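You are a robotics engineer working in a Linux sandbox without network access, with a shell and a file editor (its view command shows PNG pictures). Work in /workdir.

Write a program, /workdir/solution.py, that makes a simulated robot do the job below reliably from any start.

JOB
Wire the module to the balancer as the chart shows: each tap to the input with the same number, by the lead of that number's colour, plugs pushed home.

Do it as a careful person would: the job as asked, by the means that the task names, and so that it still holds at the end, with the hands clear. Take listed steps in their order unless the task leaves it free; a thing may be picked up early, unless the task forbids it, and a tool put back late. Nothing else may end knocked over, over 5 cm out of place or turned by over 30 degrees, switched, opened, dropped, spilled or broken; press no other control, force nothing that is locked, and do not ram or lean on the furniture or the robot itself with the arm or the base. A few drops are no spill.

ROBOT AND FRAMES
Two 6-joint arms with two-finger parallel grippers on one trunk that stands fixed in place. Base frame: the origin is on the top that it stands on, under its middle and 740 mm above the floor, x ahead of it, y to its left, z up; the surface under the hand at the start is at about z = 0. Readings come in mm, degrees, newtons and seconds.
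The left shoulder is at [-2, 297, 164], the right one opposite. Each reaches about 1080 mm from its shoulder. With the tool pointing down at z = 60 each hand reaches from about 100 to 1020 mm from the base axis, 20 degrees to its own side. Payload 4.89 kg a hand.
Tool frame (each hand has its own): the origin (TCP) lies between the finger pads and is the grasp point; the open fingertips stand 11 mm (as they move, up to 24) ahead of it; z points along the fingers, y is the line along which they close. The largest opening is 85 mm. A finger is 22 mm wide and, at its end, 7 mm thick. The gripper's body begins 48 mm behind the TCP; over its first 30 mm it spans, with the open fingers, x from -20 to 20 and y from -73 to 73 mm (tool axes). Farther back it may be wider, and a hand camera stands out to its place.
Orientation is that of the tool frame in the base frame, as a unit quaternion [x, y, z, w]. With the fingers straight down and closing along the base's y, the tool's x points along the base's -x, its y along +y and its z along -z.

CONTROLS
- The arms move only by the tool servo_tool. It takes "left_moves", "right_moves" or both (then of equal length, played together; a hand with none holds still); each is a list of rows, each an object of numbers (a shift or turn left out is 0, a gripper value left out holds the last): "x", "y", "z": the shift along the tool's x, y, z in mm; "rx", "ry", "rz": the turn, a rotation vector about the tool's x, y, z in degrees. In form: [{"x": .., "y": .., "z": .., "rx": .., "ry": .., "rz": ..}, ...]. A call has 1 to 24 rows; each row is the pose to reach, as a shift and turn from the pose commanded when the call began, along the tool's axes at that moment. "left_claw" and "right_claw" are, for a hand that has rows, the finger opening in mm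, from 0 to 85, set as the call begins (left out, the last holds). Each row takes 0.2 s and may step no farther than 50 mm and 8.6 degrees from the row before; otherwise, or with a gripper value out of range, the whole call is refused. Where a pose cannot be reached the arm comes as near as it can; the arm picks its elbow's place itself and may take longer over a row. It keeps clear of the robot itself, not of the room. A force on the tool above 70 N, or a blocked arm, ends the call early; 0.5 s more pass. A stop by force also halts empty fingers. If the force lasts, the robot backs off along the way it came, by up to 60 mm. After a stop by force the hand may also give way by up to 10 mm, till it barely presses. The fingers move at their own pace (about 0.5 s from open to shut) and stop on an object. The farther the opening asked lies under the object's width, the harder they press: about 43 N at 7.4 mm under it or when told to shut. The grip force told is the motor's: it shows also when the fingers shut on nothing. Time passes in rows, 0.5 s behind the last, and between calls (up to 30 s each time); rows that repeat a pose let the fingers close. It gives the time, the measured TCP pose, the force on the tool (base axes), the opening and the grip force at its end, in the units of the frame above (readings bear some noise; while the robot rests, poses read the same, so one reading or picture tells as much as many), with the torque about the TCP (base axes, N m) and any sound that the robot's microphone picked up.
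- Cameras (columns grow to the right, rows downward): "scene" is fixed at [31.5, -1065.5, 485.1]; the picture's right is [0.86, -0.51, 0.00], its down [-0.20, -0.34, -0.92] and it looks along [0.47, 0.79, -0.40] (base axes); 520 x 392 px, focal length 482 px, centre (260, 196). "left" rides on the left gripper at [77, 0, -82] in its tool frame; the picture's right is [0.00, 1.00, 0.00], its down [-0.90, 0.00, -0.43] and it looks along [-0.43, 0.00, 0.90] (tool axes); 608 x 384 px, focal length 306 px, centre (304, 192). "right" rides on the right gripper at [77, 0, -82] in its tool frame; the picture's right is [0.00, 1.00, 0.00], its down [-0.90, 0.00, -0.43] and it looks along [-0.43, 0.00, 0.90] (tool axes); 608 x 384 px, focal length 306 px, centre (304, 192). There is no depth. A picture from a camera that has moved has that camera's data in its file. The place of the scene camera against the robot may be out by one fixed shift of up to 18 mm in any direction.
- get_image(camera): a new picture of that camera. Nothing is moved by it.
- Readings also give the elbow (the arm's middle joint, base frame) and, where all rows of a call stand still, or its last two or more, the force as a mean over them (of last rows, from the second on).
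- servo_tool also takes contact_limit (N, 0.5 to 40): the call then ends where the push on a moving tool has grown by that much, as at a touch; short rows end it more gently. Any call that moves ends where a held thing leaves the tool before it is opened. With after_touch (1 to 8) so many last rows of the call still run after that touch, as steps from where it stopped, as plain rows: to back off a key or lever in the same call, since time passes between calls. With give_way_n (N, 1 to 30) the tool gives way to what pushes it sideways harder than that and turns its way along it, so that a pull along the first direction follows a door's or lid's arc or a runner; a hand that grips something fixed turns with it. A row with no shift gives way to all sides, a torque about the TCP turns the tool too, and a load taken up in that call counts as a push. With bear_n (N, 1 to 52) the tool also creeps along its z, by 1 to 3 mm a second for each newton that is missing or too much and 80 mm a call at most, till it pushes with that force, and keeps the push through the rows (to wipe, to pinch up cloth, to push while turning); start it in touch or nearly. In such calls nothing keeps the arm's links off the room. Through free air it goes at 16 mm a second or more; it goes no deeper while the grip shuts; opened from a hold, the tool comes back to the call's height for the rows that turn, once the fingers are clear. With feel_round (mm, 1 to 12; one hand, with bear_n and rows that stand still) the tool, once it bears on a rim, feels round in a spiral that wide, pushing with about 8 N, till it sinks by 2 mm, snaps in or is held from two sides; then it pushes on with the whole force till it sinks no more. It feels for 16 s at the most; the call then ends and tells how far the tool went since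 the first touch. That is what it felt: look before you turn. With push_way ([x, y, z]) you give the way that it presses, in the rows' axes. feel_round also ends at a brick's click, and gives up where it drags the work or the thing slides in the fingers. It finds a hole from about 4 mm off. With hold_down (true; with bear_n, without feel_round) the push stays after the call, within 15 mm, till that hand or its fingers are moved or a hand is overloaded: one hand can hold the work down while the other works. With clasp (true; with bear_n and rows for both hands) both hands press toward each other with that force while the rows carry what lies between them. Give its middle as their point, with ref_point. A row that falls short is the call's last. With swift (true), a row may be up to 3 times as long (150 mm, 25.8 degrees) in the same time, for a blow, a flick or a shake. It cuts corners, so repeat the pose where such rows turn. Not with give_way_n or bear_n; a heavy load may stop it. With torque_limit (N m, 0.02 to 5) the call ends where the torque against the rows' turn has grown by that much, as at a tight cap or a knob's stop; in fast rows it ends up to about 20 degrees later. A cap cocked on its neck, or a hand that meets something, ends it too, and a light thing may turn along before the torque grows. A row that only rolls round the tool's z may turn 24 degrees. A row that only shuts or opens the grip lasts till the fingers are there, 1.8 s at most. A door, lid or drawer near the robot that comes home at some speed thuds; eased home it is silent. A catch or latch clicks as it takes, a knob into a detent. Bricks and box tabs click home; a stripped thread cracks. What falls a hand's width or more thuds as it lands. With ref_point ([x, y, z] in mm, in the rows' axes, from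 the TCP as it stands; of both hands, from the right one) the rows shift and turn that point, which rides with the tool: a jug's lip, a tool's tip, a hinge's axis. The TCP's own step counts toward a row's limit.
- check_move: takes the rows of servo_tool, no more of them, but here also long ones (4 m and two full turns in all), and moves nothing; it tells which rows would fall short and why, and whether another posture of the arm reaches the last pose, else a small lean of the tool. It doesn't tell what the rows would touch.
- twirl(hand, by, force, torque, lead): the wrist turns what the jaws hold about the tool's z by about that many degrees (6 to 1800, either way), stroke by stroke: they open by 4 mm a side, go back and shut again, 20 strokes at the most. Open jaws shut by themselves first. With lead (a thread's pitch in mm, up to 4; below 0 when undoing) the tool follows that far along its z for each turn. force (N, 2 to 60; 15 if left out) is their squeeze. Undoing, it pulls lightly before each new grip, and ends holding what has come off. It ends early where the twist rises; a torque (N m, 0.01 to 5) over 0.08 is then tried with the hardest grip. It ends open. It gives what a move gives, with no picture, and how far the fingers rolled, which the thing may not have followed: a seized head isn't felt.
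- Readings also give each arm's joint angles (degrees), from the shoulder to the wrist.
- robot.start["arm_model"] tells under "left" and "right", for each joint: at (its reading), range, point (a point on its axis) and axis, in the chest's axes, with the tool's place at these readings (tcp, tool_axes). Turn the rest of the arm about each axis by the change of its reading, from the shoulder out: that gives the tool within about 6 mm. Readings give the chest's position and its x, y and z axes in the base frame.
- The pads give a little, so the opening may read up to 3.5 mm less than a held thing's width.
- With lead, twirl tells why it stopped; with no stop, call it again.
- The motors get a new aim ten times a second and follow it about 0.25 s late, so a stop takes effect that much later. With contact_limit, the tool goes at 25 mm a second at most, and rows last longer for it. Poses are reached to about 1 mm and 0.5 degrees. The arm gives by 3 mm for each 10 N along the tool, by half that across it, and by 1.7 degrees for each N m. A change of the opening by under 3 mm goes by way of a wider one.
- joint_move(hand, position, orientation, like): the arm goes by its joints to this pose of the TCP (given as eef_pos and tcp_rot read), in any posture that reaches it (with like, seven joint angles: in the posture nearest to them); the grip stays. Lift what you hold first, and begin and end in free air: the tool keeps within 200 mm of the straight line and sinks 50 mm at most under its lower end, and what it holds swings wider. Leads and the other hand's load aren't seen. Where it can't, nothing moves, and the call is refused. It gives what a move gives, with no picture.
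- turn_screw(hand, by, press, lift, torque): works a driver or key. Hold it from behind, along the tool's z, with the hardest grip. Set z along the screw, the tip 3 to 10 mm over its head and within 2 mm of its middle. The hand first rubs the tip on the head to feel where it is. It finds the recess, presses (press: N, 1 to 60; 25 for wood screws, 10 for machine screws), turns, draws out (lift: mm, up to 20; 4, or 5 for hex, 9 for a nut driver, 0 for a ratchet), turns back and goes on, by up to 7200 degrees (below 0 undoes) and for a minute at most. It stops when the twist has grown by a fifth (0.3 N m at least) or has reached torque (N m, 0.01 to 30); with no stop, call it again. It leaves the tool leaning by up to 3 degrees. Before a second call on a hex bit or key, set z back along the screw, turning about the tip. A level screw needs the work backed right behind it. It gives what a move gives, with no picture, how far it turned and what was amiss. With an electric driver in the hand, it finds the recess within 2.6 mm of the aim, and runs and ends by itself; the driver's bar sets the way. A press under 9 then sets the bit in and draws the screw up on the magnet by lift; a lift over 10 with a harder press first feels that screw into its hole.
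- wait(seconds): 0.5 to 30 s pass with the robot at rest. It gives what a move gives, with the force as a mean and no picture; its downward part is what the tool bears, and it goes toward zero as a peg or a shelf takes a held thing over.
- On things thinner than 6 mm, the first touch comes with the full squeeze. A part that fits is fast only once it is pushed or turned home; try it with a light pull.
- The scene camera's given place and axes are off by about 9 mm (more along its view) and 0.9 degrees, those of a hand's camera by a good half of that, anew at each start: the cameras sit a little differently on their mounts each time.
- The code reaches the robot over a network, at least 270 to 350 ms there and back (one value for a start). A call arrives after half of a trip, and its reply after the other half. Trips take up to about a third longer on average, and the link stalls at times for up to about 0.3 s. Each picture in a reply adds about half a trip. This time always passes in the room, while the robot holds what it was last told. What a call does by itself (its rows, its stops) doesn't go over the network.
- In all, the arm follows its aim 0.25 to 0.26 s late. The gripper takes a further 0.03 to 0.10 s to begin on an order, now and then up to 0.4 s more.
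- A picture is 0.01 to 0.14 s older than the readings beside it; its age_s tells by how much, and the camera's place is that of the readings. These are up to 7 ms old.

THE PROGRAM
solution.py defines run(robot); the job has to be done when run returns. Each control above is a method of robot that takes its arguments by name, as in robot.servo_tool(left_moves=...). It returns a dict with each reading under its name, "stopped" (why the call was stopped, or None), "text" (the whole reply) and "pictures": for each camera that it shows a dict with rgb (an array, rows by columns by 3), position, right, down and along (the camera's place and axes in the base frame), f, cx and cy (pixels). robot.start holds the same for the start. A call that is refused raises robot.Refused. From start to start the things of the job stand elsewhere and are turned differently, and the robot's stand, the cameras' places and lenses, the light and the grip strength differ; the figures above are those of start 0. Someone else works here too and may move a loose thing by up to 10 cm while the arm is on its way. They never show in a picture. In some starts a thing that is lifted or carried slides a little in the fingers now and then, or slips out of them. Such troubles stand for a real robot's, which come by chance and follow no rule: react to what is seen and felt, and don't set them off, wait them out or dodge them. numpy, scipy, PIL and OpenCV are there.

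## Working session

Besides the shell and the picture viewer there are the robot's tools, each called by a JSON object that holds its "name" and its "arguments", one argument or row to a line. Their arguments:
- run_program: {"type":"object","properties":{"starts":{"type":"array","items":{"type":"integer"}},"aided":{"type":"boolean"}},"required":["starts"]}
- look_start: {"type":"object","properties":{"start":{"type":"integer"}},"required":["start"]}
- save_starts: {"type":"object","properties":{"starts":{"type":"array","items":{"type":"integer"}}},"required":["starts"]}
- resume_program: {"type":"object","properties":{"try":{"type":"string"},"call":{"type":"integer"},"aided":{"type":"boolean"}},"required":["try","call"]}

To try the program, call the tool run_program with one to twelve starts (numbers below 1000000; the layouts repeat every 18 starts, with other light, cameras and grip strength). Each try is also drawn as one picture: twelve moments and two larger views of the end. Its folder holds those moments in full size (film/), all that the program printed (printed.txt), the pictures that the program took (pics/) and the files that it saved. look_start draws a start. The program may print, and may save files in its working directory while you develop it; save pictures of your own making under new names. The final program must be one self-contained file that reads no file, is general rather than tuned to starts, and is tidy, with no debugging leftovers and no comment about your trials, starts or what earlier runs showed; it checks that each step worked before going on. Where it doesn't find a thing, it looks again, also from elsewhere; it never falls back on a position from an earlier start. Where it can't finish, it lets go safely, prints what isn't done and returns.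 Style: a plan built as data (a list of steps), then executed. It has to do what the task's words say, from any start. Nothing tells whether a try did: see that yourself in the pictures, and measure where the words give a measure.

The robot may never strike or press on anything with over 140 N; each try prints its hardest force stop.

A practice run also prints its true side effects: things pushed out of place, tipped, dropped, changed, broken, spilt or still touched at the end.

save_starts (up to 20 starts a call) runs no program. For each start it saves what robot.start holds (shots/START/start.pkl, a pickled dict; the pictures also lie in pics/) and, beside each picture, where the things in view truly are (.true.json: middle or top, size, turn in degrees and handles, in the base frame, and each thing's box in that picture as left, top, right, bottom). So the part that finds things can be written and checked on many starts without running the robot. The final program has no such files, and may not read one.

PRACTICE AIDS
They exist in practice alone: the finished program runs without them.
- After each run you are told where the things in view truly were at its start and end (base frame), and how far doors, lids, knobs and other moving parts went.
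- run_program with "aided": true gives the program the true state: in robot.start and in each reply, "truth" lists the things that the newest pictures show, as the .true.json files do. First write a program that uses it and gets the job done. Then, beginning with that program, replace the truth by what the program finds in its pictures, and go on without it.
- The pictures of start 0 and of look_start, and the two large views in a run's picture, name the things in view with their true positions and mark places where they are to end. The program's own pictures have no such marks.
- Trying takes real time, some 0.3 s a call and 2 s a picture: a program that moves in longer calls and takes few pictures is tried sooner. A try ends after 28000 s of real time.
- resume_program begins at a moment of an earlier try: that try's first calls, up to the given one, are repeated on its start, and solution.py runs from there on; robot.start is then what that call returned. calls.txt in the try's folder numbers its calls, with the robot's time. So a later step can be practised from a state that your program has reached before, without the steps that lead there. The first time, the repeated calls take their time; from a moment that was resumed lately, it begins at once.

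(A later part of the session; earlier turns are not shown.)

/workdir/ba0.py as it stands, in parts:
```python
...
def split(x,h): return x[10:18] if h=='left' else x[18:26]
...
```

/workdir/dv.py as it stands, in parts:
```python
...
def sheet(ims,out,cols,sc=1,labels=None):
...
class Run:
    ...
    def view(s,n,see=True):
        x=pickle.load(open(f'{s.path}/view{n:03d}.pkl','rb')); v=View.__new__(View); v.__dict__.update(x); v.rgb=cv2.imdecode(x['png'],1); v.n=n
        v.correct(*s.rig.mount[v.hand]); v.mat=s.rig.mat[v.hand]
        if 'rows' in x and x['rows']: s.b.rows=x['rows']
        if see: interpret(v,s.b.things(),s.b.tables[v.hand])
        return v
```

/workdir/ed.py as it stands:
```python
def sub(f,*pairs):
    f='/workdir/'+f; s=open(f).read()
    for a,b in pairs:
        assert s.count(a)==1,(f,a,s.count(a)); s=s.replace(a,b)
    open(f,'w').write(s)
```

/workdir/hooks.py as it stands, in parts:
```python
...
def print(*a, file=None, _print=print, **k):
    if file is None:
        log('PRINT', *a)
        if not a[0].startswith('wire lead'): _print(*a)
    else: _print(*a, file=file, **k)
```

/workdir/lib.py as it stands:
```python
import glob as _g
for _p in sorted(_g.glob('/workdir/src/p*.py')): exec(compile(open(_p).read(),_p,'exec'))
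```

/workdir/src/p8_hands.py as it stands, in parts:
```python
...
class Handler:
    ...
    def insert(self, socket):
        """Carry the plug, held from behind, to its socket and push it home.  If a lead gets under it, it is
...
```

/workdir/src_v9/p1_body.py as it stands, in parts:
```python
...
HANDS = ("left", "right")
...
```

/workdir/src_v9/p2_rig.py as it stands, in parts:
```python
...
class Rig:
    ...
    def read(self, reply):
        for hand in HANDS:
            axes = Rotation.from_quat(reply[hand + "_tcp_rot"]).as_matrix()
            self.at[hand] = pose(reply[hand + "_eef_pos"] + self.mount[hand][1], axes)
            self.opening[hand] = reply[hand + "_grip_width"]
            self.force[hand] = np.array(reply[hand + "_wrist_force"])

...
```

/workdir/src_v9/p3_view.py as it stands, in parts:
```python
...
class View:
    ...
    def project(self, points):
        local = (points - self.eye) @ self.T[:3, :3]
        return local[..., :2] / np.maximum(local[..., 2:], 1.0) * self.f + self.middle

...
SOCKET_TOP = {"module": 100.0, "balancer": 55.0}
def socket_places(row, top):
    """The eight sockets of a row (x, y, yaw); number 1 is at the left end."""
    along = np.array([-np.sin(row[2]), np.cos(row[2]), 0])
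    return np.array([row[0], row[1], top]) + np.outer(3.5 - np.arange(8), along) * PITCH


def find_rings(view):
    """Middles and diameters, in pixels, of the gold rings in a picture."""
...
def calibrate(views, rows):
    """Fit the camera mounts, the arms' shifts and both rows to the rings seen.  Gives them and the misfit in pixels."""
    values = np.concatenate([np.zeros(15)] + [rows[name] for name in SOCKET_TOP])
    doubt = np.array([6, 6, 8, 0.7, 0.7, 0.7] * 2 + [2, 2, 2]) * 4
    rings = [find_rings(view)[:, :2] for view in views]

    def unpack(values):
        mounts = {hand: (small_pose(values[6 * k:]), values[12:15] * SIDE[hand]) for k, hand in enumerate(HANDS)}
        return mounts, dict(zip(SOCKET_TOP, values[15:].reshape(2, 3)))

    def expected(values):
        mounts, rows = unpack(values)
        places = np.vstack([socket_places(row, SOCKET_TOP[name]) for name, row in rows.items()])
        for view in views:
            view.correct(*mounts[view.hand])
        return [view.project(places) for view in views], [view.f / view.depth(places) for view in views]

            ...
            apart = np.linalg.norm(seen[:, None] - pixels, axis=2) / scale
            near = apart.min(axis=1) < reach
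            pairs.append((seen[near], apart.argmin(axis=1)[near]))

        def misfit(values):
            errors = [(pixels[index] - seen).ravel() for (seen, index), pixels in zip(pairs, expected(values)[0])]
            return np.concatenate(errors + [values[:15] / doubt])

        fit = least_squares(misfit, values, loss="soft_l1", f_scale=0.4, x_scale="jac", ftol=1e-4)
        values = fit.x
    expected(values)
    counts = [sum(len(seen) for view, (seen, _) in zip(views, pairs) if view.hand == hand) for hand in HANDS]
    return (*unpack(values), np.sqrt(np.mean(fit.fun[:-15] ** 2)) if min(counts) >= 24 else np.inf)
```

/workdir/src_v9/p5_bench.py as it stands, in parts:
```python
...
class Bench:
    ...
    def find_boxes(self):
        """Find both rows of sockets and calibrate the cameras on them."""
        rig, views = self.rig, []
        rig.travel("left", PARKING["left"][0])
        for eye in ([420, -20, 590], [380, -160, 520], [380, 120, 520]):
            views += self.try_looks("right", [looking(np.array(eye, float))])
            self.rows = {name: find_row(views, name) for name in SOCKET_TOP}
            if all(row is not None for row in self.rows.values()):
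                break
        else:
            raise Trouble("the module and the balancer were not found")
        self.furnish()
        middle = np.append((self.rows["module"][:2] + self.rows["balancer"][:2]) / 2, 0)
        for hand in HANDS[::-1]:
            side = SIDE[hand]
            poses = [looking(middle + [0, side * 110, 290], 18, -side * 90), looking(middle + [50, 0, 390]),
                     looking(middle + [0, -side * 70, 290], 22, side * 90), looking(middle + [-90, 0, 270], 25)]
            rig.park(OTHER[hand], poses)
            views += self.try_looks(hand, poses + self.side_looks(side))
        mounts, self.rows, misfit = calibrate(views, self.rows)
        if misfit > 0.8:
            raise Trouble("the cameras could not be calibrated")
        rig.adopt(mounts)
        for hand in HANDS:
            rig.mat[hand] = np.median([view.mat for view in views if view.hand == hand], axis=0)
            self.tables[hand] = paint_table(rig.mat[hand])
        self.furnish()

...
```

```bash
cd /workdir && cat > t45.py <<'E'
from dv import *
np.set_printoptions(precision=1,suppress=True,linewidth=200)
r=Run('033_start13'); V=[r.view(n,False) for n in range(13)]
rows0={k:v.copy() for k,v in V[1].rows.items()}; print(rows0)
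for dy in (0,-15,15):
    rows={k:v+[0,dy,0] for k,v in rows0.items()}
    m,rows,mis=calibrate(V,rows)
    print(dy,mis,rows,*[(m[h][0][:3,3],m[h][1]) for h in HANDS])
    P=np.vstack([socket_places(rows[b],SOCKET_TOP[b]) for b in SOCKET_TOP])
    for v in V:
        rings=find_rings(v); d=np.linalg.norm(rings[:,None,:2]-v.project(P),axis=2).min(axis=1)
        print('%s %d/%d'%(v.hand[0],(d<1.5).sum(),len(d)),end=' ')
    print()
E
python3 t45.py; sed -n '135,215p' src/p5_bench.py
```

```text
{'module': array([451.3,  -7.4,   0. ]), 'balancer': array([275.7, -15.5,  -0. ])}
0 0.13399553919313192 {'module': array([450. , -21.6,   0. ]), 'balancer': array([273.8, -29.8,   0. ])} (array([ -1. ,   0.3, -10. ]), array([-0.8,  2. ,  0.2])) (array([-19.6,   0.4,   0.4]), array([ 0.8, -2. , -0.2]))
r 16/16 r 0/12 r 16/16 r 0/11 r 11/11 r 8/8 r 3/3 l 10/12 l 14/16 l 12/14 l 9/10 l 9/10 l 3/4 
-15 0.12271331912473567 {'module': array([451., -23.,   0.]), 'balancer': array([274.5, -31.2,   0. ])} (array([ -1.2,   0.6, -10.6]), array([ 0.1,  0.6, -0.2])) (array([8.6, 1.5, 1.2]), array([-0.1, -0.6,  0.2]))
r 14/16 r 11/12 r 14/16 r 11/11 r 10/11 r 8/8 r 3/3 l 10/12 l 14/16 l 12/14 l 9/10 l 9/10 l 3/4 
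15 0.1205895923132138 {'module': array([450.3,   8. ,   0. ]), 'balancer': array([274.5,  -0.2,   0. ])} (array([ -1.2,   0.6, -10.6]), array([ 0. ,  0.6, -0.2])) (array([8.6, 1.5, 1.2]), array([-0. , -0.6,  0.2]))
r 16/16 r 12/12 r 16/16 r 11/11 r 11/11 r 8/8 r 3/3 l 12/12 l 16/16 l 14/14 l 10/10 l 10/10 l 4/4 
    def label_seen(self, view):
        """The module's row of sockets as its yellow label in this picture places it, or None."""
        image = (view.rgb + 1.0) * MAT_PAINT / view.mat
        yellow = (image[..., 1] > 1.8 * image[..., 2]) & (image[..., 0] > 0.7) & (image[..., 0] < 1.45 * image[..., 1])
        yellow = cv2.morphologyEx(yellow.astype(np.uint8), cv2.MORPH_CLOSE, np.ones((9, 9), np.uint8))

        def best_fit(row, reach, cell):
            span = np.arange(-reach, reach + 1.0, cell)
            grid = carry(on_floor(row), np.dstack(np.meshgrid(span, span, SOCKET_TOP["module"])))
            pixels = view.project(grid + on_floor(row)[:3, 0] * LABEL_BEHIND)
            shown = (view.sample(yellow, pixels) * view.inside(pixels)).astype(np.float32)
            size = tuple(int(length / cell) | 1 for length in LABEL_SIZE)
            cover = cv2.blur(cv2.blur(shown, size, borderType=cv2.BORDER_CONSTANT), (3, 3))
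            return cover.max(), *grid.reshape(-1, 3)[cover.argmax(), :2], row[2]

        row = self.rows["module"]
        for yaws, reach, cell in ((range(-36, 37, 3), 240, 3), (np.arange(-2, 2.1, 0.5), 115, 1)):
            cover, *row = max(best_fit(np.add(row, [0, 0, np.radians(yaw)]), reach, cell) for yaw in yaws)
        return np.array(row) if cover > 0.85 else None

    def find_module_again(self):
        """Look whether the module has been moved, and take note of where it is."""
        x, y = self.rows["module"][:2]
        free = [hand for hand in hands_for([x, y]) if hand not in self.rig.loads]
        for hand, (ahead, aside, lean) in itertools.product(free, ((50, 0, 0), (40, 110, 0), (110, 190, -8))):
            for view in self.try_looks(hand, [looking(np.array([x + ahead, y + SIDE[hand] * aside, 430]), lean)]):
                row = self.label_seen(view)
                if row is not None:
                    if np.abs((row - self.rows["module"]) * [1, 1, 100]).max() > 4:
                        self.rows["module"] = row
                        self.keep_to_rings([view])
                    return

    def keep_to_rings(self, views):
        """Place the module anew by its rings.  False if the pictures show none where they were."""
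        rows = [row for row in (self.row_seen(view, "module") for view in views) if row is not None]
        if rows:
            self.rows["module"] = rows[0]
        self.furnish()
        return bool(rows)

    def follow_module(self, views):
        if not self.keep_to_rings(views):
            self.find_module_again()

    def free_places(self, views, colour, here, load, hand, shunned):
        """Bare spots on the mat, not far from here, with room round them for the hands; the best first."""
        x, y = self.rows["balancer"][:2]
        grid = np.mgrid[-140:340:4, -640:640:4, 3:4].reshape(3, 120, 320).transpose(1, 2, 0) + [x, y, 0]
        others = [k for name, k in PAINT_INDEX.items() if name != colour]
        seen = np.array([view.sees(grid) for view in views])
        covered = [view.sample(cv2.blur(view.shares[..., others].sum(axis=2, dtype=np.uint8), (3, 3)), view.project(grid)) > 150
                   for view in views]
        bare = seen.any(axis=0) & ~(seen & covered).any(axis=0)
        room = np.min([solid.gap(grid) * (1 if solid.corners()[:, 2].max() < 30 else 0.55) for solid in self.rig.solids], axis=0)
        merit = np.minimum(4 * ndimage.distance_transform_edt(bare), 45) + np.minimum(1.5 * room, 80)
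        merit -= 0.06 * np.linalg.norm(grid - here, axis=2) + np.maximum(170 - np.abs(grid[..., 1] - y), 0)
        for place in shunned:
            merit -= 0.6 * np.maximum(60 - np.linalg.norm(grid - place, axis=2), 0)
        if load.anchor is not None:
            merit -= np.maximum(np.linalg.norm(grid - load.anchor, axis=2) - LEASH + 50, 0)
        for h in HANDS:
            reach = np.linalg.norm(grid[..., :2] - SHOULDER[:2] * [1, -SIDE[h]], axis=2)
            merit -= (200 if h == hand else 40) * (reach < 280) + (200 if h == hand else 10) * (reach > 780)
        for _ in range(12):
            place = grid.reshape(-1, 3)[merit.argmax()]
            merit[np.linalg.norm(grid - place, axis=2) < 45] = -np.inf
            yield place

    def chart_place(self, view):
        """The pose of the middle of the chart's lower edge, from the corners of its white margin, or None."""
        image = (view.rgb + 1.0) * MAT_PAINT / view.mat
        plain = (np.abs(image[..., 0] / image[..., 2] - 1.02) < 0.14) & (image.sum(axis=2) > 2.4)
        plain = cv2.morphologyEx(plain.astype(np.uint8), cv2.MORPH_OPEN, np.ones((13, 13), np.uint8))
        places = view.on_level(np.argwhere(plain)[:, ::-1].astype(float), 0)
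        ahead = places[:, :2] - self.rows["balancer"][:2]
        places = places[(ahead[:, 0] > 255) & (np.abs(ahead[:, 1]) < 420) & view.sees(places, -3)]
        if len(places) == 0:
            return None
        left, right = (places[np.argmin(places[:, 0] + k * places[:, 1])] for k in (-0.5, 0.5))
        if abs(distance(left, right) - CHART_WIDTH) > 14:
```

```bash
cd /workdir && tail -32 runs/033_start11/log.txt | cut -c1-200; tail -14 runs/033_start17/log.txt | cut -c1-200; cat vs.py; cat > /tmp/v.py <<'E'
import sys; sys.path.insert(0,'/workdir')
from dv import *
ims=[];lab=[]
for a in sys.argv[3:]:
    s,ns=a.split(':'); r=Run(s if '_' in s else open('/workdir/cur').read().strip()+'_start'+s)
    for n in ns.split(','): ims.append(r.view(int(n),False).rgb); lab.append(s+' v'+n)
sheet(ims,'/workdir/v/a.png',int(sys.argv[1]),float(sys.argv[2]),lab)
E
cp /tmp/v.py vv.py; python3 vv.py 2 1 17:137,138 11:151,152,154,155
```

```text
1413#690   pushed 0.29 snap 1 F 1.1 boot 0 winding 104 view 
1416#692 locate ===== yellow ['module'] stuck None pinched False
1421#696 study [ 224.8 -211.     7. ]
1434#704   fit yellow [141, 142, 143] [ 232.1 -216.5    5.7] q 0.61 lead 0.09 pin z 0.0 boot z -0.14 root 24.33 true-est [-0.7 -0.5  1.3]
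1434#704 connect
1434#704 seize lead right merit -5.31 open 19 slant 0.0 wound -28 141 anchor [275.3 -15.1  71. ]
1449#711 lift
1451#712 put_down [ 335.3 -235.6    3. ]
1468#716 locate ===== yellow ['module'] stuck None pinched False
1474#720 study [ 335.3 -235.6    7. ]
1484#727   fit yellow [146, 147, 148] [ 341.3 -212.3    8.1] q 0.74 lead 0.05 pin z -0.02 boot z -0.29 root 43.07 true-est [-1.  -0.1  0.1]
1484#727 connect
1484#727 seize pin right merit 2.15 open 17 slant 0.0 wound -39 173 anchor [275.3 -15.1  71. ]
1496#732    . r [ 320.4 -190.5   24.2] F [0.0, -0.1, 0.0] w 17.1 stopped in row 5 (right hand): LIMIT
1497#733 lift
1500#734 hand_over
1510#736 receive [ 370.4 -240.1  139. ]
1513#739   held yellow pin [149, 150] q 0.63 tip moved [-1.1  0.3 -0.2] deg 6.77 true-est [ 0.4 -0.3  0. ]
1525#747 insert Socket(box='module', number=4)
1546#752   held yellow top [151, 152] q 0.21 tip moved [16.3  1.  -3.3] deg 23.57 true-est [ 6.8 -0.2 -1.7]
1552#754    . l [451.5   4.6 146.3] F [-1.2, 0.2, -0.1] w 13.2 stopped in row 7 (left hand): LIMIT
1553#755   gauge True -2.46
1556#757    . l [439.5   3.4 146.5] F [0.3, -0.4, 1.4] w 13.2 stopped in row 5 (left hand): LIMIT
1574#759    . l [439.7   3.4 146. ] F [-2.0, -3.5, 8.5] w 12.7 the left tool went since the first touch: [-0.6, 0.5, -0.1]
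1574#760   pushed 17.73 snap 0 F 8.5 boot 179 winding -7 view 153
1586#766   held yellow top [154, 155] q 0.26 tip moved [ 18.2  -1.  -17. ] deg 36.91 true-est [15.6  0.8 -5.2]
1592#769   gauge True 0.0
1600#775    . l [  421.5 -1189.9   200.6] F [-82618.2, -21547.7, 16885.7] w 5.4 the left upper arm leant on something, up to 463975 N stopped in row 1: the simulation cannot go on
1600#775   TROUBLE in insert : the plug slipped in the left hand
1600#775   TROUBLE in connect : the plug slipped in the left hand
1600#775 PRINT wire lead 5: the plug slipped in the left hand
1600#775 give_up
1300#626    . l [222.7 -63.9  89.1] F [0.5, 0.8, 1.2] w 12.8 stopped in row 4 (left hand): LIMIT
1300#626   pushed 0.22 snap 1 F 1.2 boot 0 winding 7 view 
1302#628 locate ===== green ['module', 'balancer'] stuck None pinched False
1307#632 study [ 512.4 -185.1    7. ]
1317#638   fit green [134, 135, 136] [ 509.6 -190.2    5.8] q 0.89 lead 0.07 pin z 0.04 boot z 0.03 root 97.0
1317#638 connect
1317#638 seize pin right merit 0.01 open 17 slant 11.99 wound 47 125 anchor None
1336#646    . r [ 520.9 -163.1   27.8] F [1.9, -0.1, 1.0] w 16.6 stopped in row 5 (right hand): LIMIT
1337#647 lift
1339#648 hand_over
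1358#649 receive [ 397.2 -290.8  141.7]
1363#653   held green pin [137, 138] q 0.77 tip moved [-1.4 -0.8 -0.8] deg 4.2
1372#659    . l [  395.2 -2161.    197. ] F [-433465.9, 100836.4, 379757.3] w 47.7 stopped in row 1: the simulation cannot go on
1372#659   shut left top 47.7
import sys
from dv import *
r=Run(sys.argv[1]); ns=[int(a) for a in sys.argv[4:]]
V=[r.view(n,False) for n in ns]
sheet([v.rgb for v in V],'v/a.png',int(sys.argv[2]),float(sys.argv[3]),[f'{v.n} {v.hand} t{v.t:.0f} {v.tag}' for v in V])
```

View /workdir/v/a.png

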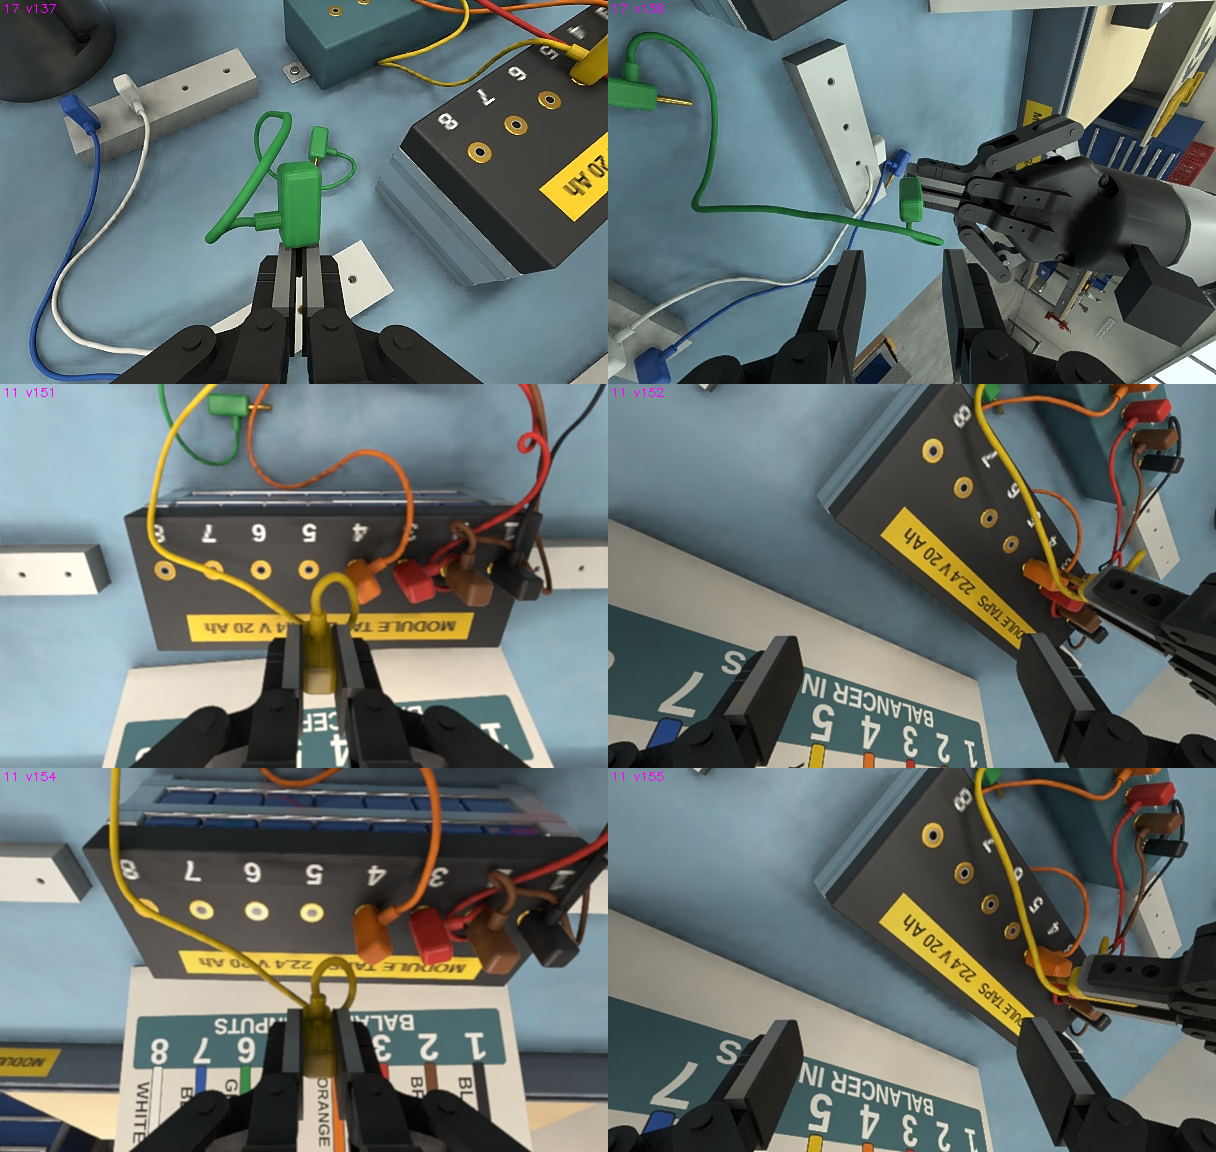

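```bash
cd /workdir
cat > /tmp/e.py <<'E'
import sys; sys.path.insert(0,'/workdir')
from ed import sub
sub('src/p3_view.py',
('''Gives them and the misfit in pixels."""''','''Gives them and the share of rings that fit."""'''),
('''        fit = least_squares(misfit, values, loss="soft_l1", f_scale=0.4, x_scale="jac", ftol=1e-4)
        values = fit.x
    expected(values)
    counts = [sum(len(seen) for view, (seen, _) in zip(views, pairs) if view.hand == hand) for hand in HANDS]
    return (*unpack(values), np.sqrt(np.mean(fit.fun[:-15] ** 2)) if min(counts) >= 24 else np.inf)''',
'''        values = least_squares(misfit, values, loss="soft_l1", f_scale=0.4, x_scale="jac", ftol=1e-4).x
    fitting = {hand: [] for hand in HANDS}
    for view, seen, pixels in zip(views, rings, expected(values)[0]):
        fitting[view.hand] += list(np.linalg.norm(seen[:, None] - pixels, axis=2).min(axis=1) < 1.5)
    return (*unpack(values), min(np.mean(fits) if len(fits) >= 24 else 0 for fits in fitting.values()))'''))
sub('src/p5_bench.py',
('''        mounts, self.rows, misfit = calibrate(views, self.rows)
        if misfit > 0.8:
''','''        guesses = [{name: row + [dx, dy, 0] for name, row in self.rows.items()}
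                   for dx, dy in ((0, 0), (0, -14), (0, 14), (-12, 0), (12, 0))]
        mounts, self.rows, share = max((calibrate(views, rows) for rows in guesses), key=lambda result: result[2])
        if share < 0.85:
'''))
E
python3 /tmp/e.py; cat > t45.py <<'E'
from dv import *
import time,os
done=set()
for f in sorted(glob.glob('runs/0[123][0-9]_start*/bench.pkl'))[::-1]:
    s=f.split('start')[1].split('/')[0]
    if s in done or not os.path.exists(f[:-9]+'view012.pkl'): continue
    done.add(s); r=Run(f[:-10]); V=[]
    for n in range(15):
        v=r.view(n,False)
        if v.tag=='' and n<13: v.mat=np.median(v.rgb[:240:4,::4],axis=(0,1)); V.append(v)
    rows0=getattr(V[3],'rows',None)
    if not rows0: continue
    t=time.time(); R=[calibrate(V,{k:v+[dx,dy,0] for k,v in rows0.items()}) for dx,dy in ((0, 0), (0, -14), (0, 14), (-12, 0), (12, 0))]
    print(f[5:-10],'%.1fs'%(time.time()-t),*['%.2f@%.0f'%(x[2],x[1]['balancer'][1]) for x in R])
E
python3 t45.py
```

```text
033_start7 2.7s 1.00@-0 0.20@-31 1.00@-0 1.00@-0 1.00@-0
033_start6 2.4s 0.97@201 0.51@177 0.97@201 0.97@201 0.97@201
033_start5 3.1s 1.00@50 1.00@50 0.14@73 1.00@50 1.00@50
033_start23 2.8s 0.98@50 0.54@29 0.98@50 0.98@50 0.98@50
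033_start19 3.4s 0.98@-50 0.98@-50 0.86@-19 0.98@-50 0.98@-50
033_start17 2.9s 1.00@-50 0.48@-64 1.00@-50 1.00@-50 1.00@-50
033_start15 3.4s 0.98@0 0.98@0 0.06@7 0.98@0 0.98@0
033_start13 3.7s 0.70@-30 0.86@-31 1.00@-0 0.47@-16 0.58@-23
033_start11 2.9s 1.00@0 0.17@-30 1.00@0 1.00@0 1.00@0
033_start10 2.3s 0.99@-50 0.43@-58 0.99@-50 0.99@-50 0.99@-50
033_start1 2.6s 0.98@-49 0.83@-80 0.98@-49 0.98@-49 0.98@-49
032_start9 2.8s 1.00@-101 0.24@-108 0.39@-78 1.00@-101 1.00@-101
032_start8 3.4s 1.00@-1 1.00@-1 0.15@16 1.00@-1 1.00@-1
032_start3 2.6s 0.98@-0 0.98@-0 0.98@-0 0.98@-0 0.98@-0
032_start2 3.4s 0.99@-200 0.84@-231 0.99@-200 0.99@-200 0.99@-200
032_start12 1.9s 1.00@200 1.00@200 0.21@230 1.00@200 1.00@200
031_start41 2.6s 1.00@51 0.55@28 1.00@51 1.00@51 1.00@51
031_start37 2.3s 0.98@-50 0.08@-59 0.98@-50 0.98@-50 0.98@-50
031_start21 2.1s 0.98@-1 0.98@-1 0.21@23 0.98@-1 0.98@-1Traceback (most recent call last):
  File "/workdir/t45.py", line 9, in <module>
    v=r.view(n,False)
  File "/workdir/dv.py", line 116, in view
    x=pickle.load(open(f'{s.path}/view{n:03d}.pkl','rb')); v=View.__new__(View); v.__dict__.update(x); v.rgb=cv2.imdecode(x['png'],1); v.n=n
                  ~~~~^^^^^^^^^^^^^^^^^^^^^^^^^^^^^^^^^^
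FileNotFoundError: [Errno 2] No such file or directory: 'runs/028_start4/view013.pkl'
```

```bash
cd /workdir && for s in 6 7 10 11 15 17; do echo "=== $s"; grep -E "insert S|pushed|press S.*(HIGH|MISS)|brush|held .* top|gauge F" runs/033_start$s/log.txt | sed -E "s/#[0-9]+//; s/Socket\(box='(.)[a-z]*', number=(.)\)/\1\2/; s/ +/ /g; s/held ([a-z]+) top//; s/tip moved//; s/true-est/te/; s/ view $//; s/winding/w/" | awk '/insert/{printf "\n"} {printf "%s | ", $0}' | cut -c1-330; echo; done
```

```text
=== 6

67 insert b3 | 93  [19, 20] q 0.44  [ 4.2 0.6 -2.2] deg 1.89 te [ 0.6 -0.2 -1.9] | 105 pushed 0.5 snap 1 F 0.5 boot 0 w -106 | 
188 insert m3 | 211  [28, 29] q 0.43  [-3.5 0.5 1.9] deg 0.61 te [ 1.7 -1.2 2.1] | 229 pushed 0.14 snap 1 F 0.5 boot 149 w -37 | 
335 insert b2 | 362  [42, 43] q 0.49  [2.8 0.2 0.7] deg 0.12 te [ 1.5 0. -0.8] | 375 pushed -0.1 snap 1 F 2.0 boot 11 w -109 | 
576 insert m1 | 597  [76, 77] q 0.51  [-1. 0.6 0.8] deg 1.72 te [0.9 0.5 0.2] | 614 pushed 0.0 snap 1 F 21.5 boot -175 w 71 | 
721 insert b1 | 747  [90, 91] q 0.59  [ 1.7 0.9 -0.1] deg 2.62 te [ 0.1 -0.5 -0.8] | 763 pushed -0.0 snap 1 F 0.4 boot 0 w -6 | 
799 insert b0 | 823  [97, 98] q 0.48  [ 4.1 0.6 -2. ] deg 3.06 te [ 0.9 0.3 -0.8] | 836 pushed 0.51 snap 1 F 1.0 boot 11 w -98 | 
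1202 insert m0 | 1224  [117, 118] q 0.61  [-0.1 0.4 0.2] deg 0.79 te [ 1.6 -0.6 0.1] | 1239 pushed -0.1 snap 1 F 23.2 boot -30 w 142 | 
1275 insert b4 | 1300  [124, 125] q 0.44  [ 4.1 0.1 -0.2] deg 4.57 te [-0.9 -0.5 -0.3] | 1314 pushed -0.3 snap 1 F 0.2 boot 0 w 107 | 
1374 insert m4 | 1398  [134, 135] q 0.49  [ 0.4 -1.2 0. ] deg 1.9 te [ 0.8 -0. -0.5] | 1411 pushed 0.3 snap 1 F 1.3 boot -175 w -1 | 
1478 insert b5 | 1502  [143, 144] q 0.29  [-0.6 0.4 -0.3] deg 1.17 | 1520 pushed 0.41 snap 1 F 0.6 boot 0 w 33 | 
1586 insert m5 | 1610  [152, 153] q 0.67  [ 0.6 -0.5 -0.5] deg 0.88 te [-0.1 -0.4 0.1] | 1623 pushed 0.4 snap 1 F 20.2 boot -175 w -2 | 
1729 insert b6 | 1745  [166, 167] q 0.25  [2.3 0.5 1.4] deg 0.67 | 1774 pushed 0.41 snap 1 F 4.2 boot 0 w 10 | 
1917 insert m6 | 1939  [185, 186] q 0.91  [ 0.6 -0.6 -0.5] deg 1.14 | 1957 pushed -0.0 snap 1 F 1.5 boot -175 w -1 | 
1993 insert m7 | 2017  [192, 193] q 0.72  [-3.8 -0.1 -2. ] deg 5.52 | 2032 pushed -0.2 snap 1 F 0.7 boot -175 w -93 | 
2066 insert b7 | 2089  [200, 201] q 0.33  [ 2.2 1. -2.6] deg 2.12 | 2104 pushed 0.4 snap 1 F 1.8 boot 0 w -5 | 
2172 insert b2 | 2208  [207, 208] q 0.57  [-0.2 0.4 -0.5] deg 2.41 te [ 1.1 0.1 -1.5] | 2222 pushed 0.3 snap 1 F 0.1 boot 0 w -99 | 
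2330 insert m2 | 2347  [224, 225] q 0.3  [ 0.7 -0.7 -1.1] deg 0.96 te [ 0.3 0.2 -1.7] | 2365 pushed 0.2 snap 1 F 0.4 boot -175 w -1 | 2430 press b6 2.45 HIGH | 
2542 insert b6 | 2549  [233, 234] q 0.31  [ 2. 0.2 -2. ] deg 1.23 | 2561 pushed -0.1 snap 1 F 1.2 boot 0 w -6 | 

=== 7

137 insert b3 | 164  [26, 27] q 0.55  [ 3.1 -0.8 -1.3] deg 1.28 te [ 0.8 -0.4 -0.7] | 177 pushed 0.2 snap 1 F 2.0 boot 12 w -104 | 
283 insert m3 | 304  [40, 41] q 0.71  [ 0.8 -0.4 -1.2] deg 1.47 te [ 1.4 0.8 -0.3] | 316 pushed 0.3 snap 1 F 0.7 boot -179 w 0 | 
440 insert b2 | 464  [54, 55] q 0.5  [ 3.6 0.2 -0.4] deg 1.12 te [ 0.6 0. -0.4] | 488 pushed -0.1 snap 1 F 1.5 boot 60 w -98 | 
568 insert m2 | 594  [63, 64] q 0.71  [-2.6 0.1 -0.6] deg 3.57 te [ 0.3 -0.5 0.5] | 610 pushed 0.09 snap 1 F 1.3 boot 179 w 0 | 
649 insert b1 | 675  [70, 71] q 0.28  [ 0.8 0.1 -2.6] deg 1.32 te [ 0.8 1.2 -0.2] | 694 pushed 4.29 snap 1 F 6.6 boot 0 w -102 view 72 | 711  [73, 74] q 0.7  [-1. -0.9 -0.1] deg 2.26 te [ 1. 0.7 -0.5] | 725 pushed -0.1 snap 1 F 1.7 boot -168 w 89 | 
785 insert m1 | 803  [82, 83] q 0.74  [-2.3 -0.5 0.1] deg 2.96 te [ 0.2 0.8 -1.2] | 820 pushed -0.0 snap 1 F -0.2 boot -179 w 0 | 
860 insert b0 | 881  [89, 90] q 0.63  [ 1.2 0.2 -0.9] deg 1.82 te [1.3 1.3 0.1] | 894 pushed 2.11 snap 1 F 4.8 boot 12 w -106 view 91 | 911  [92, 93] q 0.64  [-1.3 -0.8 -0.5] deg 1.08 te [ 0.5 0.5 -0.4] | 923 pushed 3.3 snap 0 F 4.0 boot -167 w 73 view 94 | 923 brush | 946 pushed 2.91 snap 1 F 6.1 boot -167 w 73 view 95 | 960  [
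1179 insert m0 | 1203  [115, 116] q 0.71  [-2.2 0.7 -1.2] deg 3.43 te [ 0.4 -0.2 -0.9] | 1222 pushed 0.38 snap 1 F 0.3 boot 179 w -1 | 
1264 insert m4 | 1289  [122, 123] q 0.61  [ 0.7 0.8 -1.4] deg 4.41 te [ 0.7 0.1 -0.7] | 1304 pushed -0.1 snap 1 F 0.8 boot 179 w -93 | 
1341 insert b4 | 1367  [129, 130] q 0.35  [ 3.1 0.1 -1.3] deg 4.91 te [ 0.6 0.9 -0.9] | 1380 pushed -0.2 snap 1 F 0.6 boot 0 w 0 | 
1495 insert b5 | 1512  [143, 144] q 0.33  [ 0.8 -1. 0.5] deg 1.85 | 1539 pushed 6.0 snap 1 F 1.5 boot 0 w 38 view 145 | 
1640 insert m5 | 1663  [158, 159] q 0.77  [-0.5 -0.6 -0.6] deg 1.15 | 1678 pushed 0.1 snap 1 F 0.6 boot -179 w 2 | 
1712 insert b5 | 1719  [165, 166] q 0.73  [ 1.8 0.6 -0.8] deg 2.23 | 1734 pushed 1.42 snap 1 F 0.4 boot 0 w 0 view 167 | 1754  [168, 169] q 0.83  [ 0.4 -0.3 0.7] deg 1.32 | 1772 pushed 0.36 snap 1 F 0.1 boot -89 w -90 | 
1907 insert b6 | 1932  [177, 178] q 0.35  [ 1. 0.3 -0.6] deg 0.7 | 1946 pushed 1.29 snap 1 F 5.4 boot 0 w 94 view 179 | 1965  [180, 181] q 0.29  [-0.7 -1. -1.1] deg 1.13 | 1977 pushed 0.8 snap 1 F 2.3 boot -119 w -24 | 
2092 insert m6 | 2111  [194, 195] q 0.29  [ 2.4 -1.2 0.4] deg 3.14 | 2128 pushed 0.2 snap 1 F 21.1 boot 179 w 0 | 
2165 insert m7 | 2188  [201, 202] q 0.48  [-2.2 0.2 0.8] deg 0.4 | 2201 pushed 0.21 snap 1 F 0.7 boot 179 w -105 | 
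2323 insert b7 | 2338  [220, 221] q 0.22  [ 3. -0.2 1.2] deg 1.51 | 2356 pushed 1.11 snap 1 F 6.4 boot 0 w 0 view 222 | 2369  [223, 224] q 0.12  [-2. -0. 0.1] deg 3.15 | 2386 pushed 0.59 snap 1 F 0.4 boot -89 w -89 | 2411 press b0 1.97 HIGH | 2456 press b5 2.93 HIGH | 2496 press m2 2.37 HIGH | 
2782 insert b0 | 2795  [278, 279] q 0.63  [ 4.1 -1.1 -4.6] deg 4.17 te [ 1.3 -0.2 -1.4] | 2807 pushed 1.79 snap 1 F 6.4 boot 0 w 0 view 280 | 2824  [281, 282] q 0.65  [-0.9 2.3 -0.6] deg 3.89 te [-0.1 -0.3 -0.8] | 2840 pushed 3.02 snap 0 F 3.3 boot 90 w 89 view 283 | 2840 brush | 2863 pushed 3.05 snap 1 F 5.7 boot 90 w 89 view 2

=== 10

72 insert b3 | 97  [19, 20] q 0.68  [-0.3 -1.6 -0.7] deg 2.28 te [ 0.5 -1. -1.2] | 115 pushed 0.22 snap 1 F 1.0 boot 0 w -104 | 
185 insert m3 | 200  [28, 29] q 0.13  [-1.3 0.4 1.2] deg 3.8 te [ 0.6 -0.7 -1.1] | 214 pushed 0.2 snap 1 F -0.4 boot 167 w -10 | 
292 insert b2 | 304  [37, 38] q 0.52  [-1.8 0.5 -0.2] deg 0.76 te [-0.3 0.3 -1.1] | 321 pushed 0.01 snap 1 F 2.8 boot 35 w -112 | 
392 insert m2 | 414  [46, 47] q 0.74  [ 0.1 -0.5 0.3] deg 0.62 te [-1. 0.6 -1. ] | 430 pushed -0.1 snap 1 F 1.6 boot 167 w -10 | 
471 insert b1 | 496  [53, 54] q 0.62  [-0.9 -1.2 -0.5] deg 1.58 te [-1. 0. -0.7] | 511 pushed 0.4 snap 1 F 1.4 boot 12 w -96 | 
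651 insert m1 | 678  [69, 70] q 0.82  [ 0.1 -0.9 0.4] deg 1.25 te [-0.6 0.4 -0.9] | 696 pushed 0.4 snap 1 F 0.3 boot 167 w -11 | 
746 insert b0 | 769  [79, 80] q 0.64  [ 1.6 -0.1 -0.7] deg 0.44 te [-0.1 -0.3 -0.2] | 784 pushed 0.31 snap 1 F 1.7 boot 12 w -97 | 
973 insert m0 | 992  [105, 106] q 0.83  [ 0.7 -0.9 0.3] deg 1.43 te [-0.8 0.6 -0.3] | 1008 pushed 0.1 snap 1 F 1.1 boot 167 w -10 | 
1044 insert b4 | 1069  [112, 113] q 0.49  [-1.3 0.7 -1.6] deg 1.67 te [-0.4 -0.1 -1.1] | 1084 pushed 0.91 snap 1 F 0.5 boot 0 w 105 | 
1205 insert m4 | 1225  [127, 128] q 0.38  [-2.4 0.3 0.6] deg 1.14 te [-0.1 0.7 -0.5] | 1241 pushed 0.1 snap 1 F 0.8 boot 167 w -12 | 
1330 insert b5 | 1352  [136, 137] q 0.44  [-0.2 -0.7 0.1] deg 1.29 | 1365 pushed 0.6 snap 1 F 1.6 boot 0 w 45 | 
1487 insert m5 | 1510  [150, 151] q 0.52  [ 1.6 2.5 -1.5] deg 4.64 te [-0.6 -0.2 -1.7] | 1531 pushed 0.21 snap 1 F 1.3 boot 167 w -11 | 
1686 insert b6 | 1710  [169, 170] q 0.49  [-0.9 0.5 -0.4] deg 1.56 | 1728 pushed 0.4 snap 1 F 1.8 boot 0 w 100 | 
1888 insert m6 | 1905  [188, 189] q 0.58  [-0.5 0.2 2.1] deg 3.62 | 1925 pushed 0.27 snap 1 F 0.1 boot 167 w -11 | 
2039 insert m7 | 2057  [203, 204] q 0.22  [-2.5 0.3 -0.5] deg 1.59 | 2084 pushed 2.68 snap 0 F 2.0 boot 179 w -108 view 205 | 2097  [206, 207] q 0.39  [ 0.2 0.5 -0.7] deg 1.1 | 2127 pushed 3.38 snap 0 F 4.4 boot -102 w -31 view 208 | 2127 brush | 2155 pushed 4.29 snap 0 F 5.0 boot -102 w -31 view 209 | 2168  [210, 211] q 0.24  [
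2379 insert b7 | 2404  [228, 229] q 0.4  [-0.5 -0.4 -1.4] deg 1.06 | 2424 pushed 3.5 snap 0 F 4.9 boot 0 w 0 view 230 | 2443  [231, 232] q 0.4  [ 0.5 0.8 -0.4] deg 1.35 | 2466 pushed 3.1 snap 1 F 7.7 boot -89 w -89 view 233 | 2466 brush | 2488 pushed 3.2 snap 1 F 5.4 boot -89 w -89 view 234 | 2513  [235, 236] q 0.39  [ 0.3 -0.4 
2867 insert b7 | 2882  [254, 255] q 0.22  [ 0.8 -0.3 -1.5] deg 1.42 | 2907 pushed 3.55 snap 0 F 5.3 boot 0 w 0 view 256 | 2938  [257, 258] q 0.11  [-0.5 -0.2 -2.1] deg 3.68 | 2957 pushed 2.88 snap 1 F 6.9 boot -89 w -90 view 259 | 2957 brush | 2983 pushed 3.09 snap 1 F 5.1 boot -89 w -90 view 260 | 

=== 11

76 insert m3 | 100  [19, 20] q 0.92  [-1. -0.4 -0.8] deg 1.15 te [-0.7 -0.3 -1.1] | 116 pushed -0.19 snap 1 F 1.9 boot 119 w 45 | 
172 insert b3 | 198  [28, 29] q 0.42  [ 0.8 -0.5 -1.2] deg 1.29 te [-0.6 -0.1 -0.8] | 212 pushed -0.1 snap 1 F 2.0 boot 0 w -6 | 
276 insert b2 | 293  [37, 38] q 0.16  [-0.3 0.8 0.3] deg 1.61 te [ 0.7 -1.2 0.1] | 306 pushed 0.3 snap 1 F 2.1 boot 0 w -45 | 
375 insert m2 | 394  [46, 47] q 0.45  [ 0.5 -0.4 -0.1] deg 1.03 te [ 0.3 -0.3 -1.3] | 408 pushed 1.6 snap 1 F 4.8 boot 179 w -5 view 48 | 427  [49, 50] q 0.81  [ 0.4 1.7 -1. ] deg 2.98 te [ 1.4 -0.5 -1. ] | 454 pushed 2.27 snap 1 F 6.1 boot 89 w -95 view 51 | 454 brush | 480 pushed 1.86 snap 1 F 5.9 boot 89 w -95 view 52 | 492  
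704 insert m1 | 726  [72, 73] q 0.76  [-1. -0.5 0.2] deg 0.96 te [-1.2 0.9 -1.4] | 743 pushed 3.4 snap 0 F 5.1 boot 167 w 99 view 74 | 754  [75, 76] q 0.72  [-0.5 -0.6 -0. ] deg 1.22 te [-0.2 -0.7 -0.7] | 773 pushed 3.7 snap 1 F 5.2 boot 167 w 99 view 77 | 773 brush | 795 pushed 3.7 snap 0 F 5.3 boot 167 w 99 view 78 | 809  [79,
1009 insert b1 | 1029  [98, 99] q 0.29  [0.5 0.7 0.7] deg 1.87 te [ 0.2 -1.1 -0.8] | 1045 pushed -0.1 snap 1 F 0.8 boot 0 w -5 | 
1088 insert m0 | 1105  [106, 107] q 0.81  [ 0.9 0.2 -1.4] deg 1.35 te [-0.2 -0.5 -1. ] | 1126 pushed 0.4 snap 1 F 20.9 boot 179 w 35 | 
1269 insert b0 | 1286  [127, 128] q 0.61  [-0.1 0.7 -1.3] deg 4.02 te [-1.2 -0.4 -0.8] | 1303 pushed 3.0 snap 0 F 5.3 boot 0 w -5 view 129 | 1322  [130, 131] q 0.32  [-1.4 -0.8 -2.7] deg 3.38 te [ 0.6 -0.1 -2.7] | 1340 pushed 0.19 snap 1 F 0.9 boot -144 w -150 | 
1374 insert b4 | 1399  [137, 138] q 0.4  [ 2.2 0.9 -0.4] deg 1.03 te [ 1. -0.1 -0.3] | 1413 pushed 0.29 snap 1 F 1.1 boot 0 w 104 | 
1525 insert m4 | 1546  [151, 152] q 0.21  [16.3 1. -3.3] deg 23.57 te [ 6.8 -0.2 -1.7] | 1574 pushed 17.73 snap 0 F 8.5 boot 179 w -7 view 153 | 1586  [154, 155] q 0.26  [ 18.2 -1. -17. ] deg 36.91 te [15.6 0.8 -5.2] | 

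=== 15

65 insert b3 | 90  [19, 20] q 0.34  [ 0.4 0.5 -0.6] deg 0.56 te [ 0.5 0.4 -1.1] | 102 pushed 0.0 snap 1 F 1.2 boot 12 w -98 | 
574 insert b1 | 595  [73, 74] q 0.38  [-1.8 -0. 1.6] deg 3.34 te [ 0.5 -0.3 -0.5] | 607 pushed 0.3 snap 1 F 1.6 boot -167 w 88 | 
687 insert m1 | 712  [82, 83] q 0.79  [-0.2 -0.2 -0.6] deg 0.58 te [-0.1 -0.5 -1.2] | 726 pushed 0.5 snap 1 F 1.5 boot 177 w -8 | 
906 insert b0 | 924  [104, 105] q 0.45  [ 3. 0.4 -1.2] deg 1.0 te [ 1.4 -0.1 -1.6] | 936 pushed 3.18 snap 1 F 4.4 boot 0 w -51 view 106 | 955  [107, 108] q 0.44  [-2. 0.6 -1.4] deg 1.37 te [-0.1 -0.3 -1.4] | 977 pushed 3.2 snap 0 F 4.5 boot 90 w 37 view 109 | 977 brush | 998 pushed 3.0 snap 0 F 4.5 boot 90 w 37 view 110 | 1013  
1244 insert m0 | 1266  [133, 134] q 0.73  [ 0.4 -0.2 1.9] deg 1.16 te [-0.2 -0.2 -0.7] | 1282 pushed 0.39 snap 1 F 0.9 boot 177 w -9 | 
1321 insert b4 | 1349  [140, 141] q 0.3  [ 2.6 -0.1 -0.6] deg 1.55 te [ 0.1 -0.4 -0.4] | 1362 pushed -0.0 snap 1 F 1.2 boot -12 w 102 | 
1483 insert m4 | 1504  [154, 155] q 0.47  [-0.2 0.2 1. ] deg 0.48 te [-1.1 -0.3 -1.4] | 1519 pushed 0.5 snap 1 F 1.5 boot 177 w -8 | 
1599 insert b5 | 1619  [164, 165] q 0.49  [-0.4 0.2 -0.6] deg 0.59 | 1633 pushed 0.4 snap 1 F 1.2 boot 0 w 49 | 
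1691 insert m5 | 1720  [173, 174] q 0.73  [-0.2 -0.2 1.3] deg 2.56 | 1734 pushed 0.2 snap 1 F 0.7 boot 177 w -9 | 
1773 insert b6 | 1800  [180, 181] q 0.55  [ 3.4 -0.2 5.6] deg 3.92 | 1818 pushed 0.1 snap 1 F 1.2 boot 0 w 100 | 
1998 insert m6 | 2016  [204, 205] q 0.58  [ 0.7 -0.5 1.5] deg 2.24 | 2028 pushed 0.4 snap 1 F 0.5 boot 177 w -9 | 
2075 insert b7 | 2102  [213, 214] q 0.36  [ 2.2 0.1 -0.9] deg 2.56 | 2114 pushed 0.33 snap 1 F 2.1 boot 0 w 103 | 
2745 insert m7 | 2764  [282, 283] q 0.34  [ 0.2 -0.2 0.8] deg 1.37 | 2778 pushed 3.0 snap 1 F 4.5 boot 177 w -8 view 284 | 2792  [285, 286] q 0.07  [-2.2 0. -5.8] deg 7.23 | 2807 pushed 0.2 snap 1 F 0.8 boot -92 w 81 | 
2890 insert m3 | 2902  [294, 295] q 0.14  [-0.5 0.8 0.6] deg 1.74 te [ 1.8 -0.1 -0.2] | 2918 pushed 0.4 snap 1 F 1.5 boot 177 w -7 | 

=== 17

75 insert m3 | 96  [19, 20] q 0.43  [ 1.4 -0.6 -0.6] deg 0.92 te [ 0.5 0.8 -1.5] | 110 pushed 0.3 snap 1 F 1.0 boot 126 w 61 | 
164 insert b3 | 188  [28, 29] q 0.35  [-0.4 -0.7 4.5] deg 1.76 te [-0.7 0. 0.4] | 203 pushed 0.01 snap 1 F 1.4 boot 0 w 7 | 
265 insert m2 | 285  [37, 38] q 0.65  [-0.1 0.2 0.1] deg 0.52 te [-1.1 0. -0.8] | 303 pushed 1.19 snap 1 F 5.7 boot -173 w 87 view 39 | 314  [40, 41] q 0.58  [ 0. -0. 0.3] deg 0.88 te [-0.5 0. -0. ] | 329 pushed 1.3 snap 1 F 5.7 boot -173 w 87 view 42 | 329 brush | 348 pushed 1.4 snap 1 F 4.8 boot -173 w 87 view 43 | 363  [44, 4
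444 insert b2 | 465  [53, 54] q 0.53  [ 0.1 -0.5 2. ] deg 1.31 te [ 0.5 0.3 -0.1] | 482 pushed 0.1 snap 1 F 2.0 boot 0 w 7 | 
636 insert b1 | 654  [72, 73] q 0.77  [-1.4 1.8 2.4] deg 2.89 te [-0.3 0.7 0.7] | 672 pushed 0.5 snap 1 F 1.7 boot 0 w -89 | 
781 insert m1 | 803  [86, 87] q 0.78  [ 2.7 -0.3 1.6] deg 2.39 te [0.1 0.6 0.2] | 817 pushed 0.2 snap 1 F 2.1 boot -173 w 15 | 
871 insert m0 | 891  [96, 97] q 0.89  [ 1.7 -0.7 -1.6] deg 1.36 te [ 0.4 0.1 -1. ] | 907 pushed 0.3 snap 1 F 2.0 boot 126 w 62 | 
966 insert b0 | 983  [106, 107] q 0.6  [ 0.7 -0.4 0.3] deg 1.79 te [-0.7 -0. -0.7] | 997 pushed 3.1 snap 1 F 8.5 boot 0 w 9 view 108 | 1018  [109, 110] q 0.69  [1.6 0.8 0.4] deg 0.89 te [-0.4 -0.2 0.1] | 1031 pushed 2.6 snap 1 F 6.8 boot 90 w 99 view 111 | 1031 brush | 1052 pushed 2.6 snap 1 F 7.6 boot 90 w 99 view 112 | 1073  [
1146 insert m4 | 1170  [121, 122] q 0.75  [ 3.7 0.3 -0.6] deg 2.24 te [ 0.1 0.2 -0.2] | 1189 pushed -0.1 snap 1 F 0.8 boot -161 w -109 | 
1250 insert b4 | 1280  [130, 131] q 0.54  [ 2.2 -2.6 1.9] deg 3.98 te [ 0.1 -1. 0.4] | 1300 pushed 0.22 snap 1 F 1.2 boot 0 w 7 | 
```

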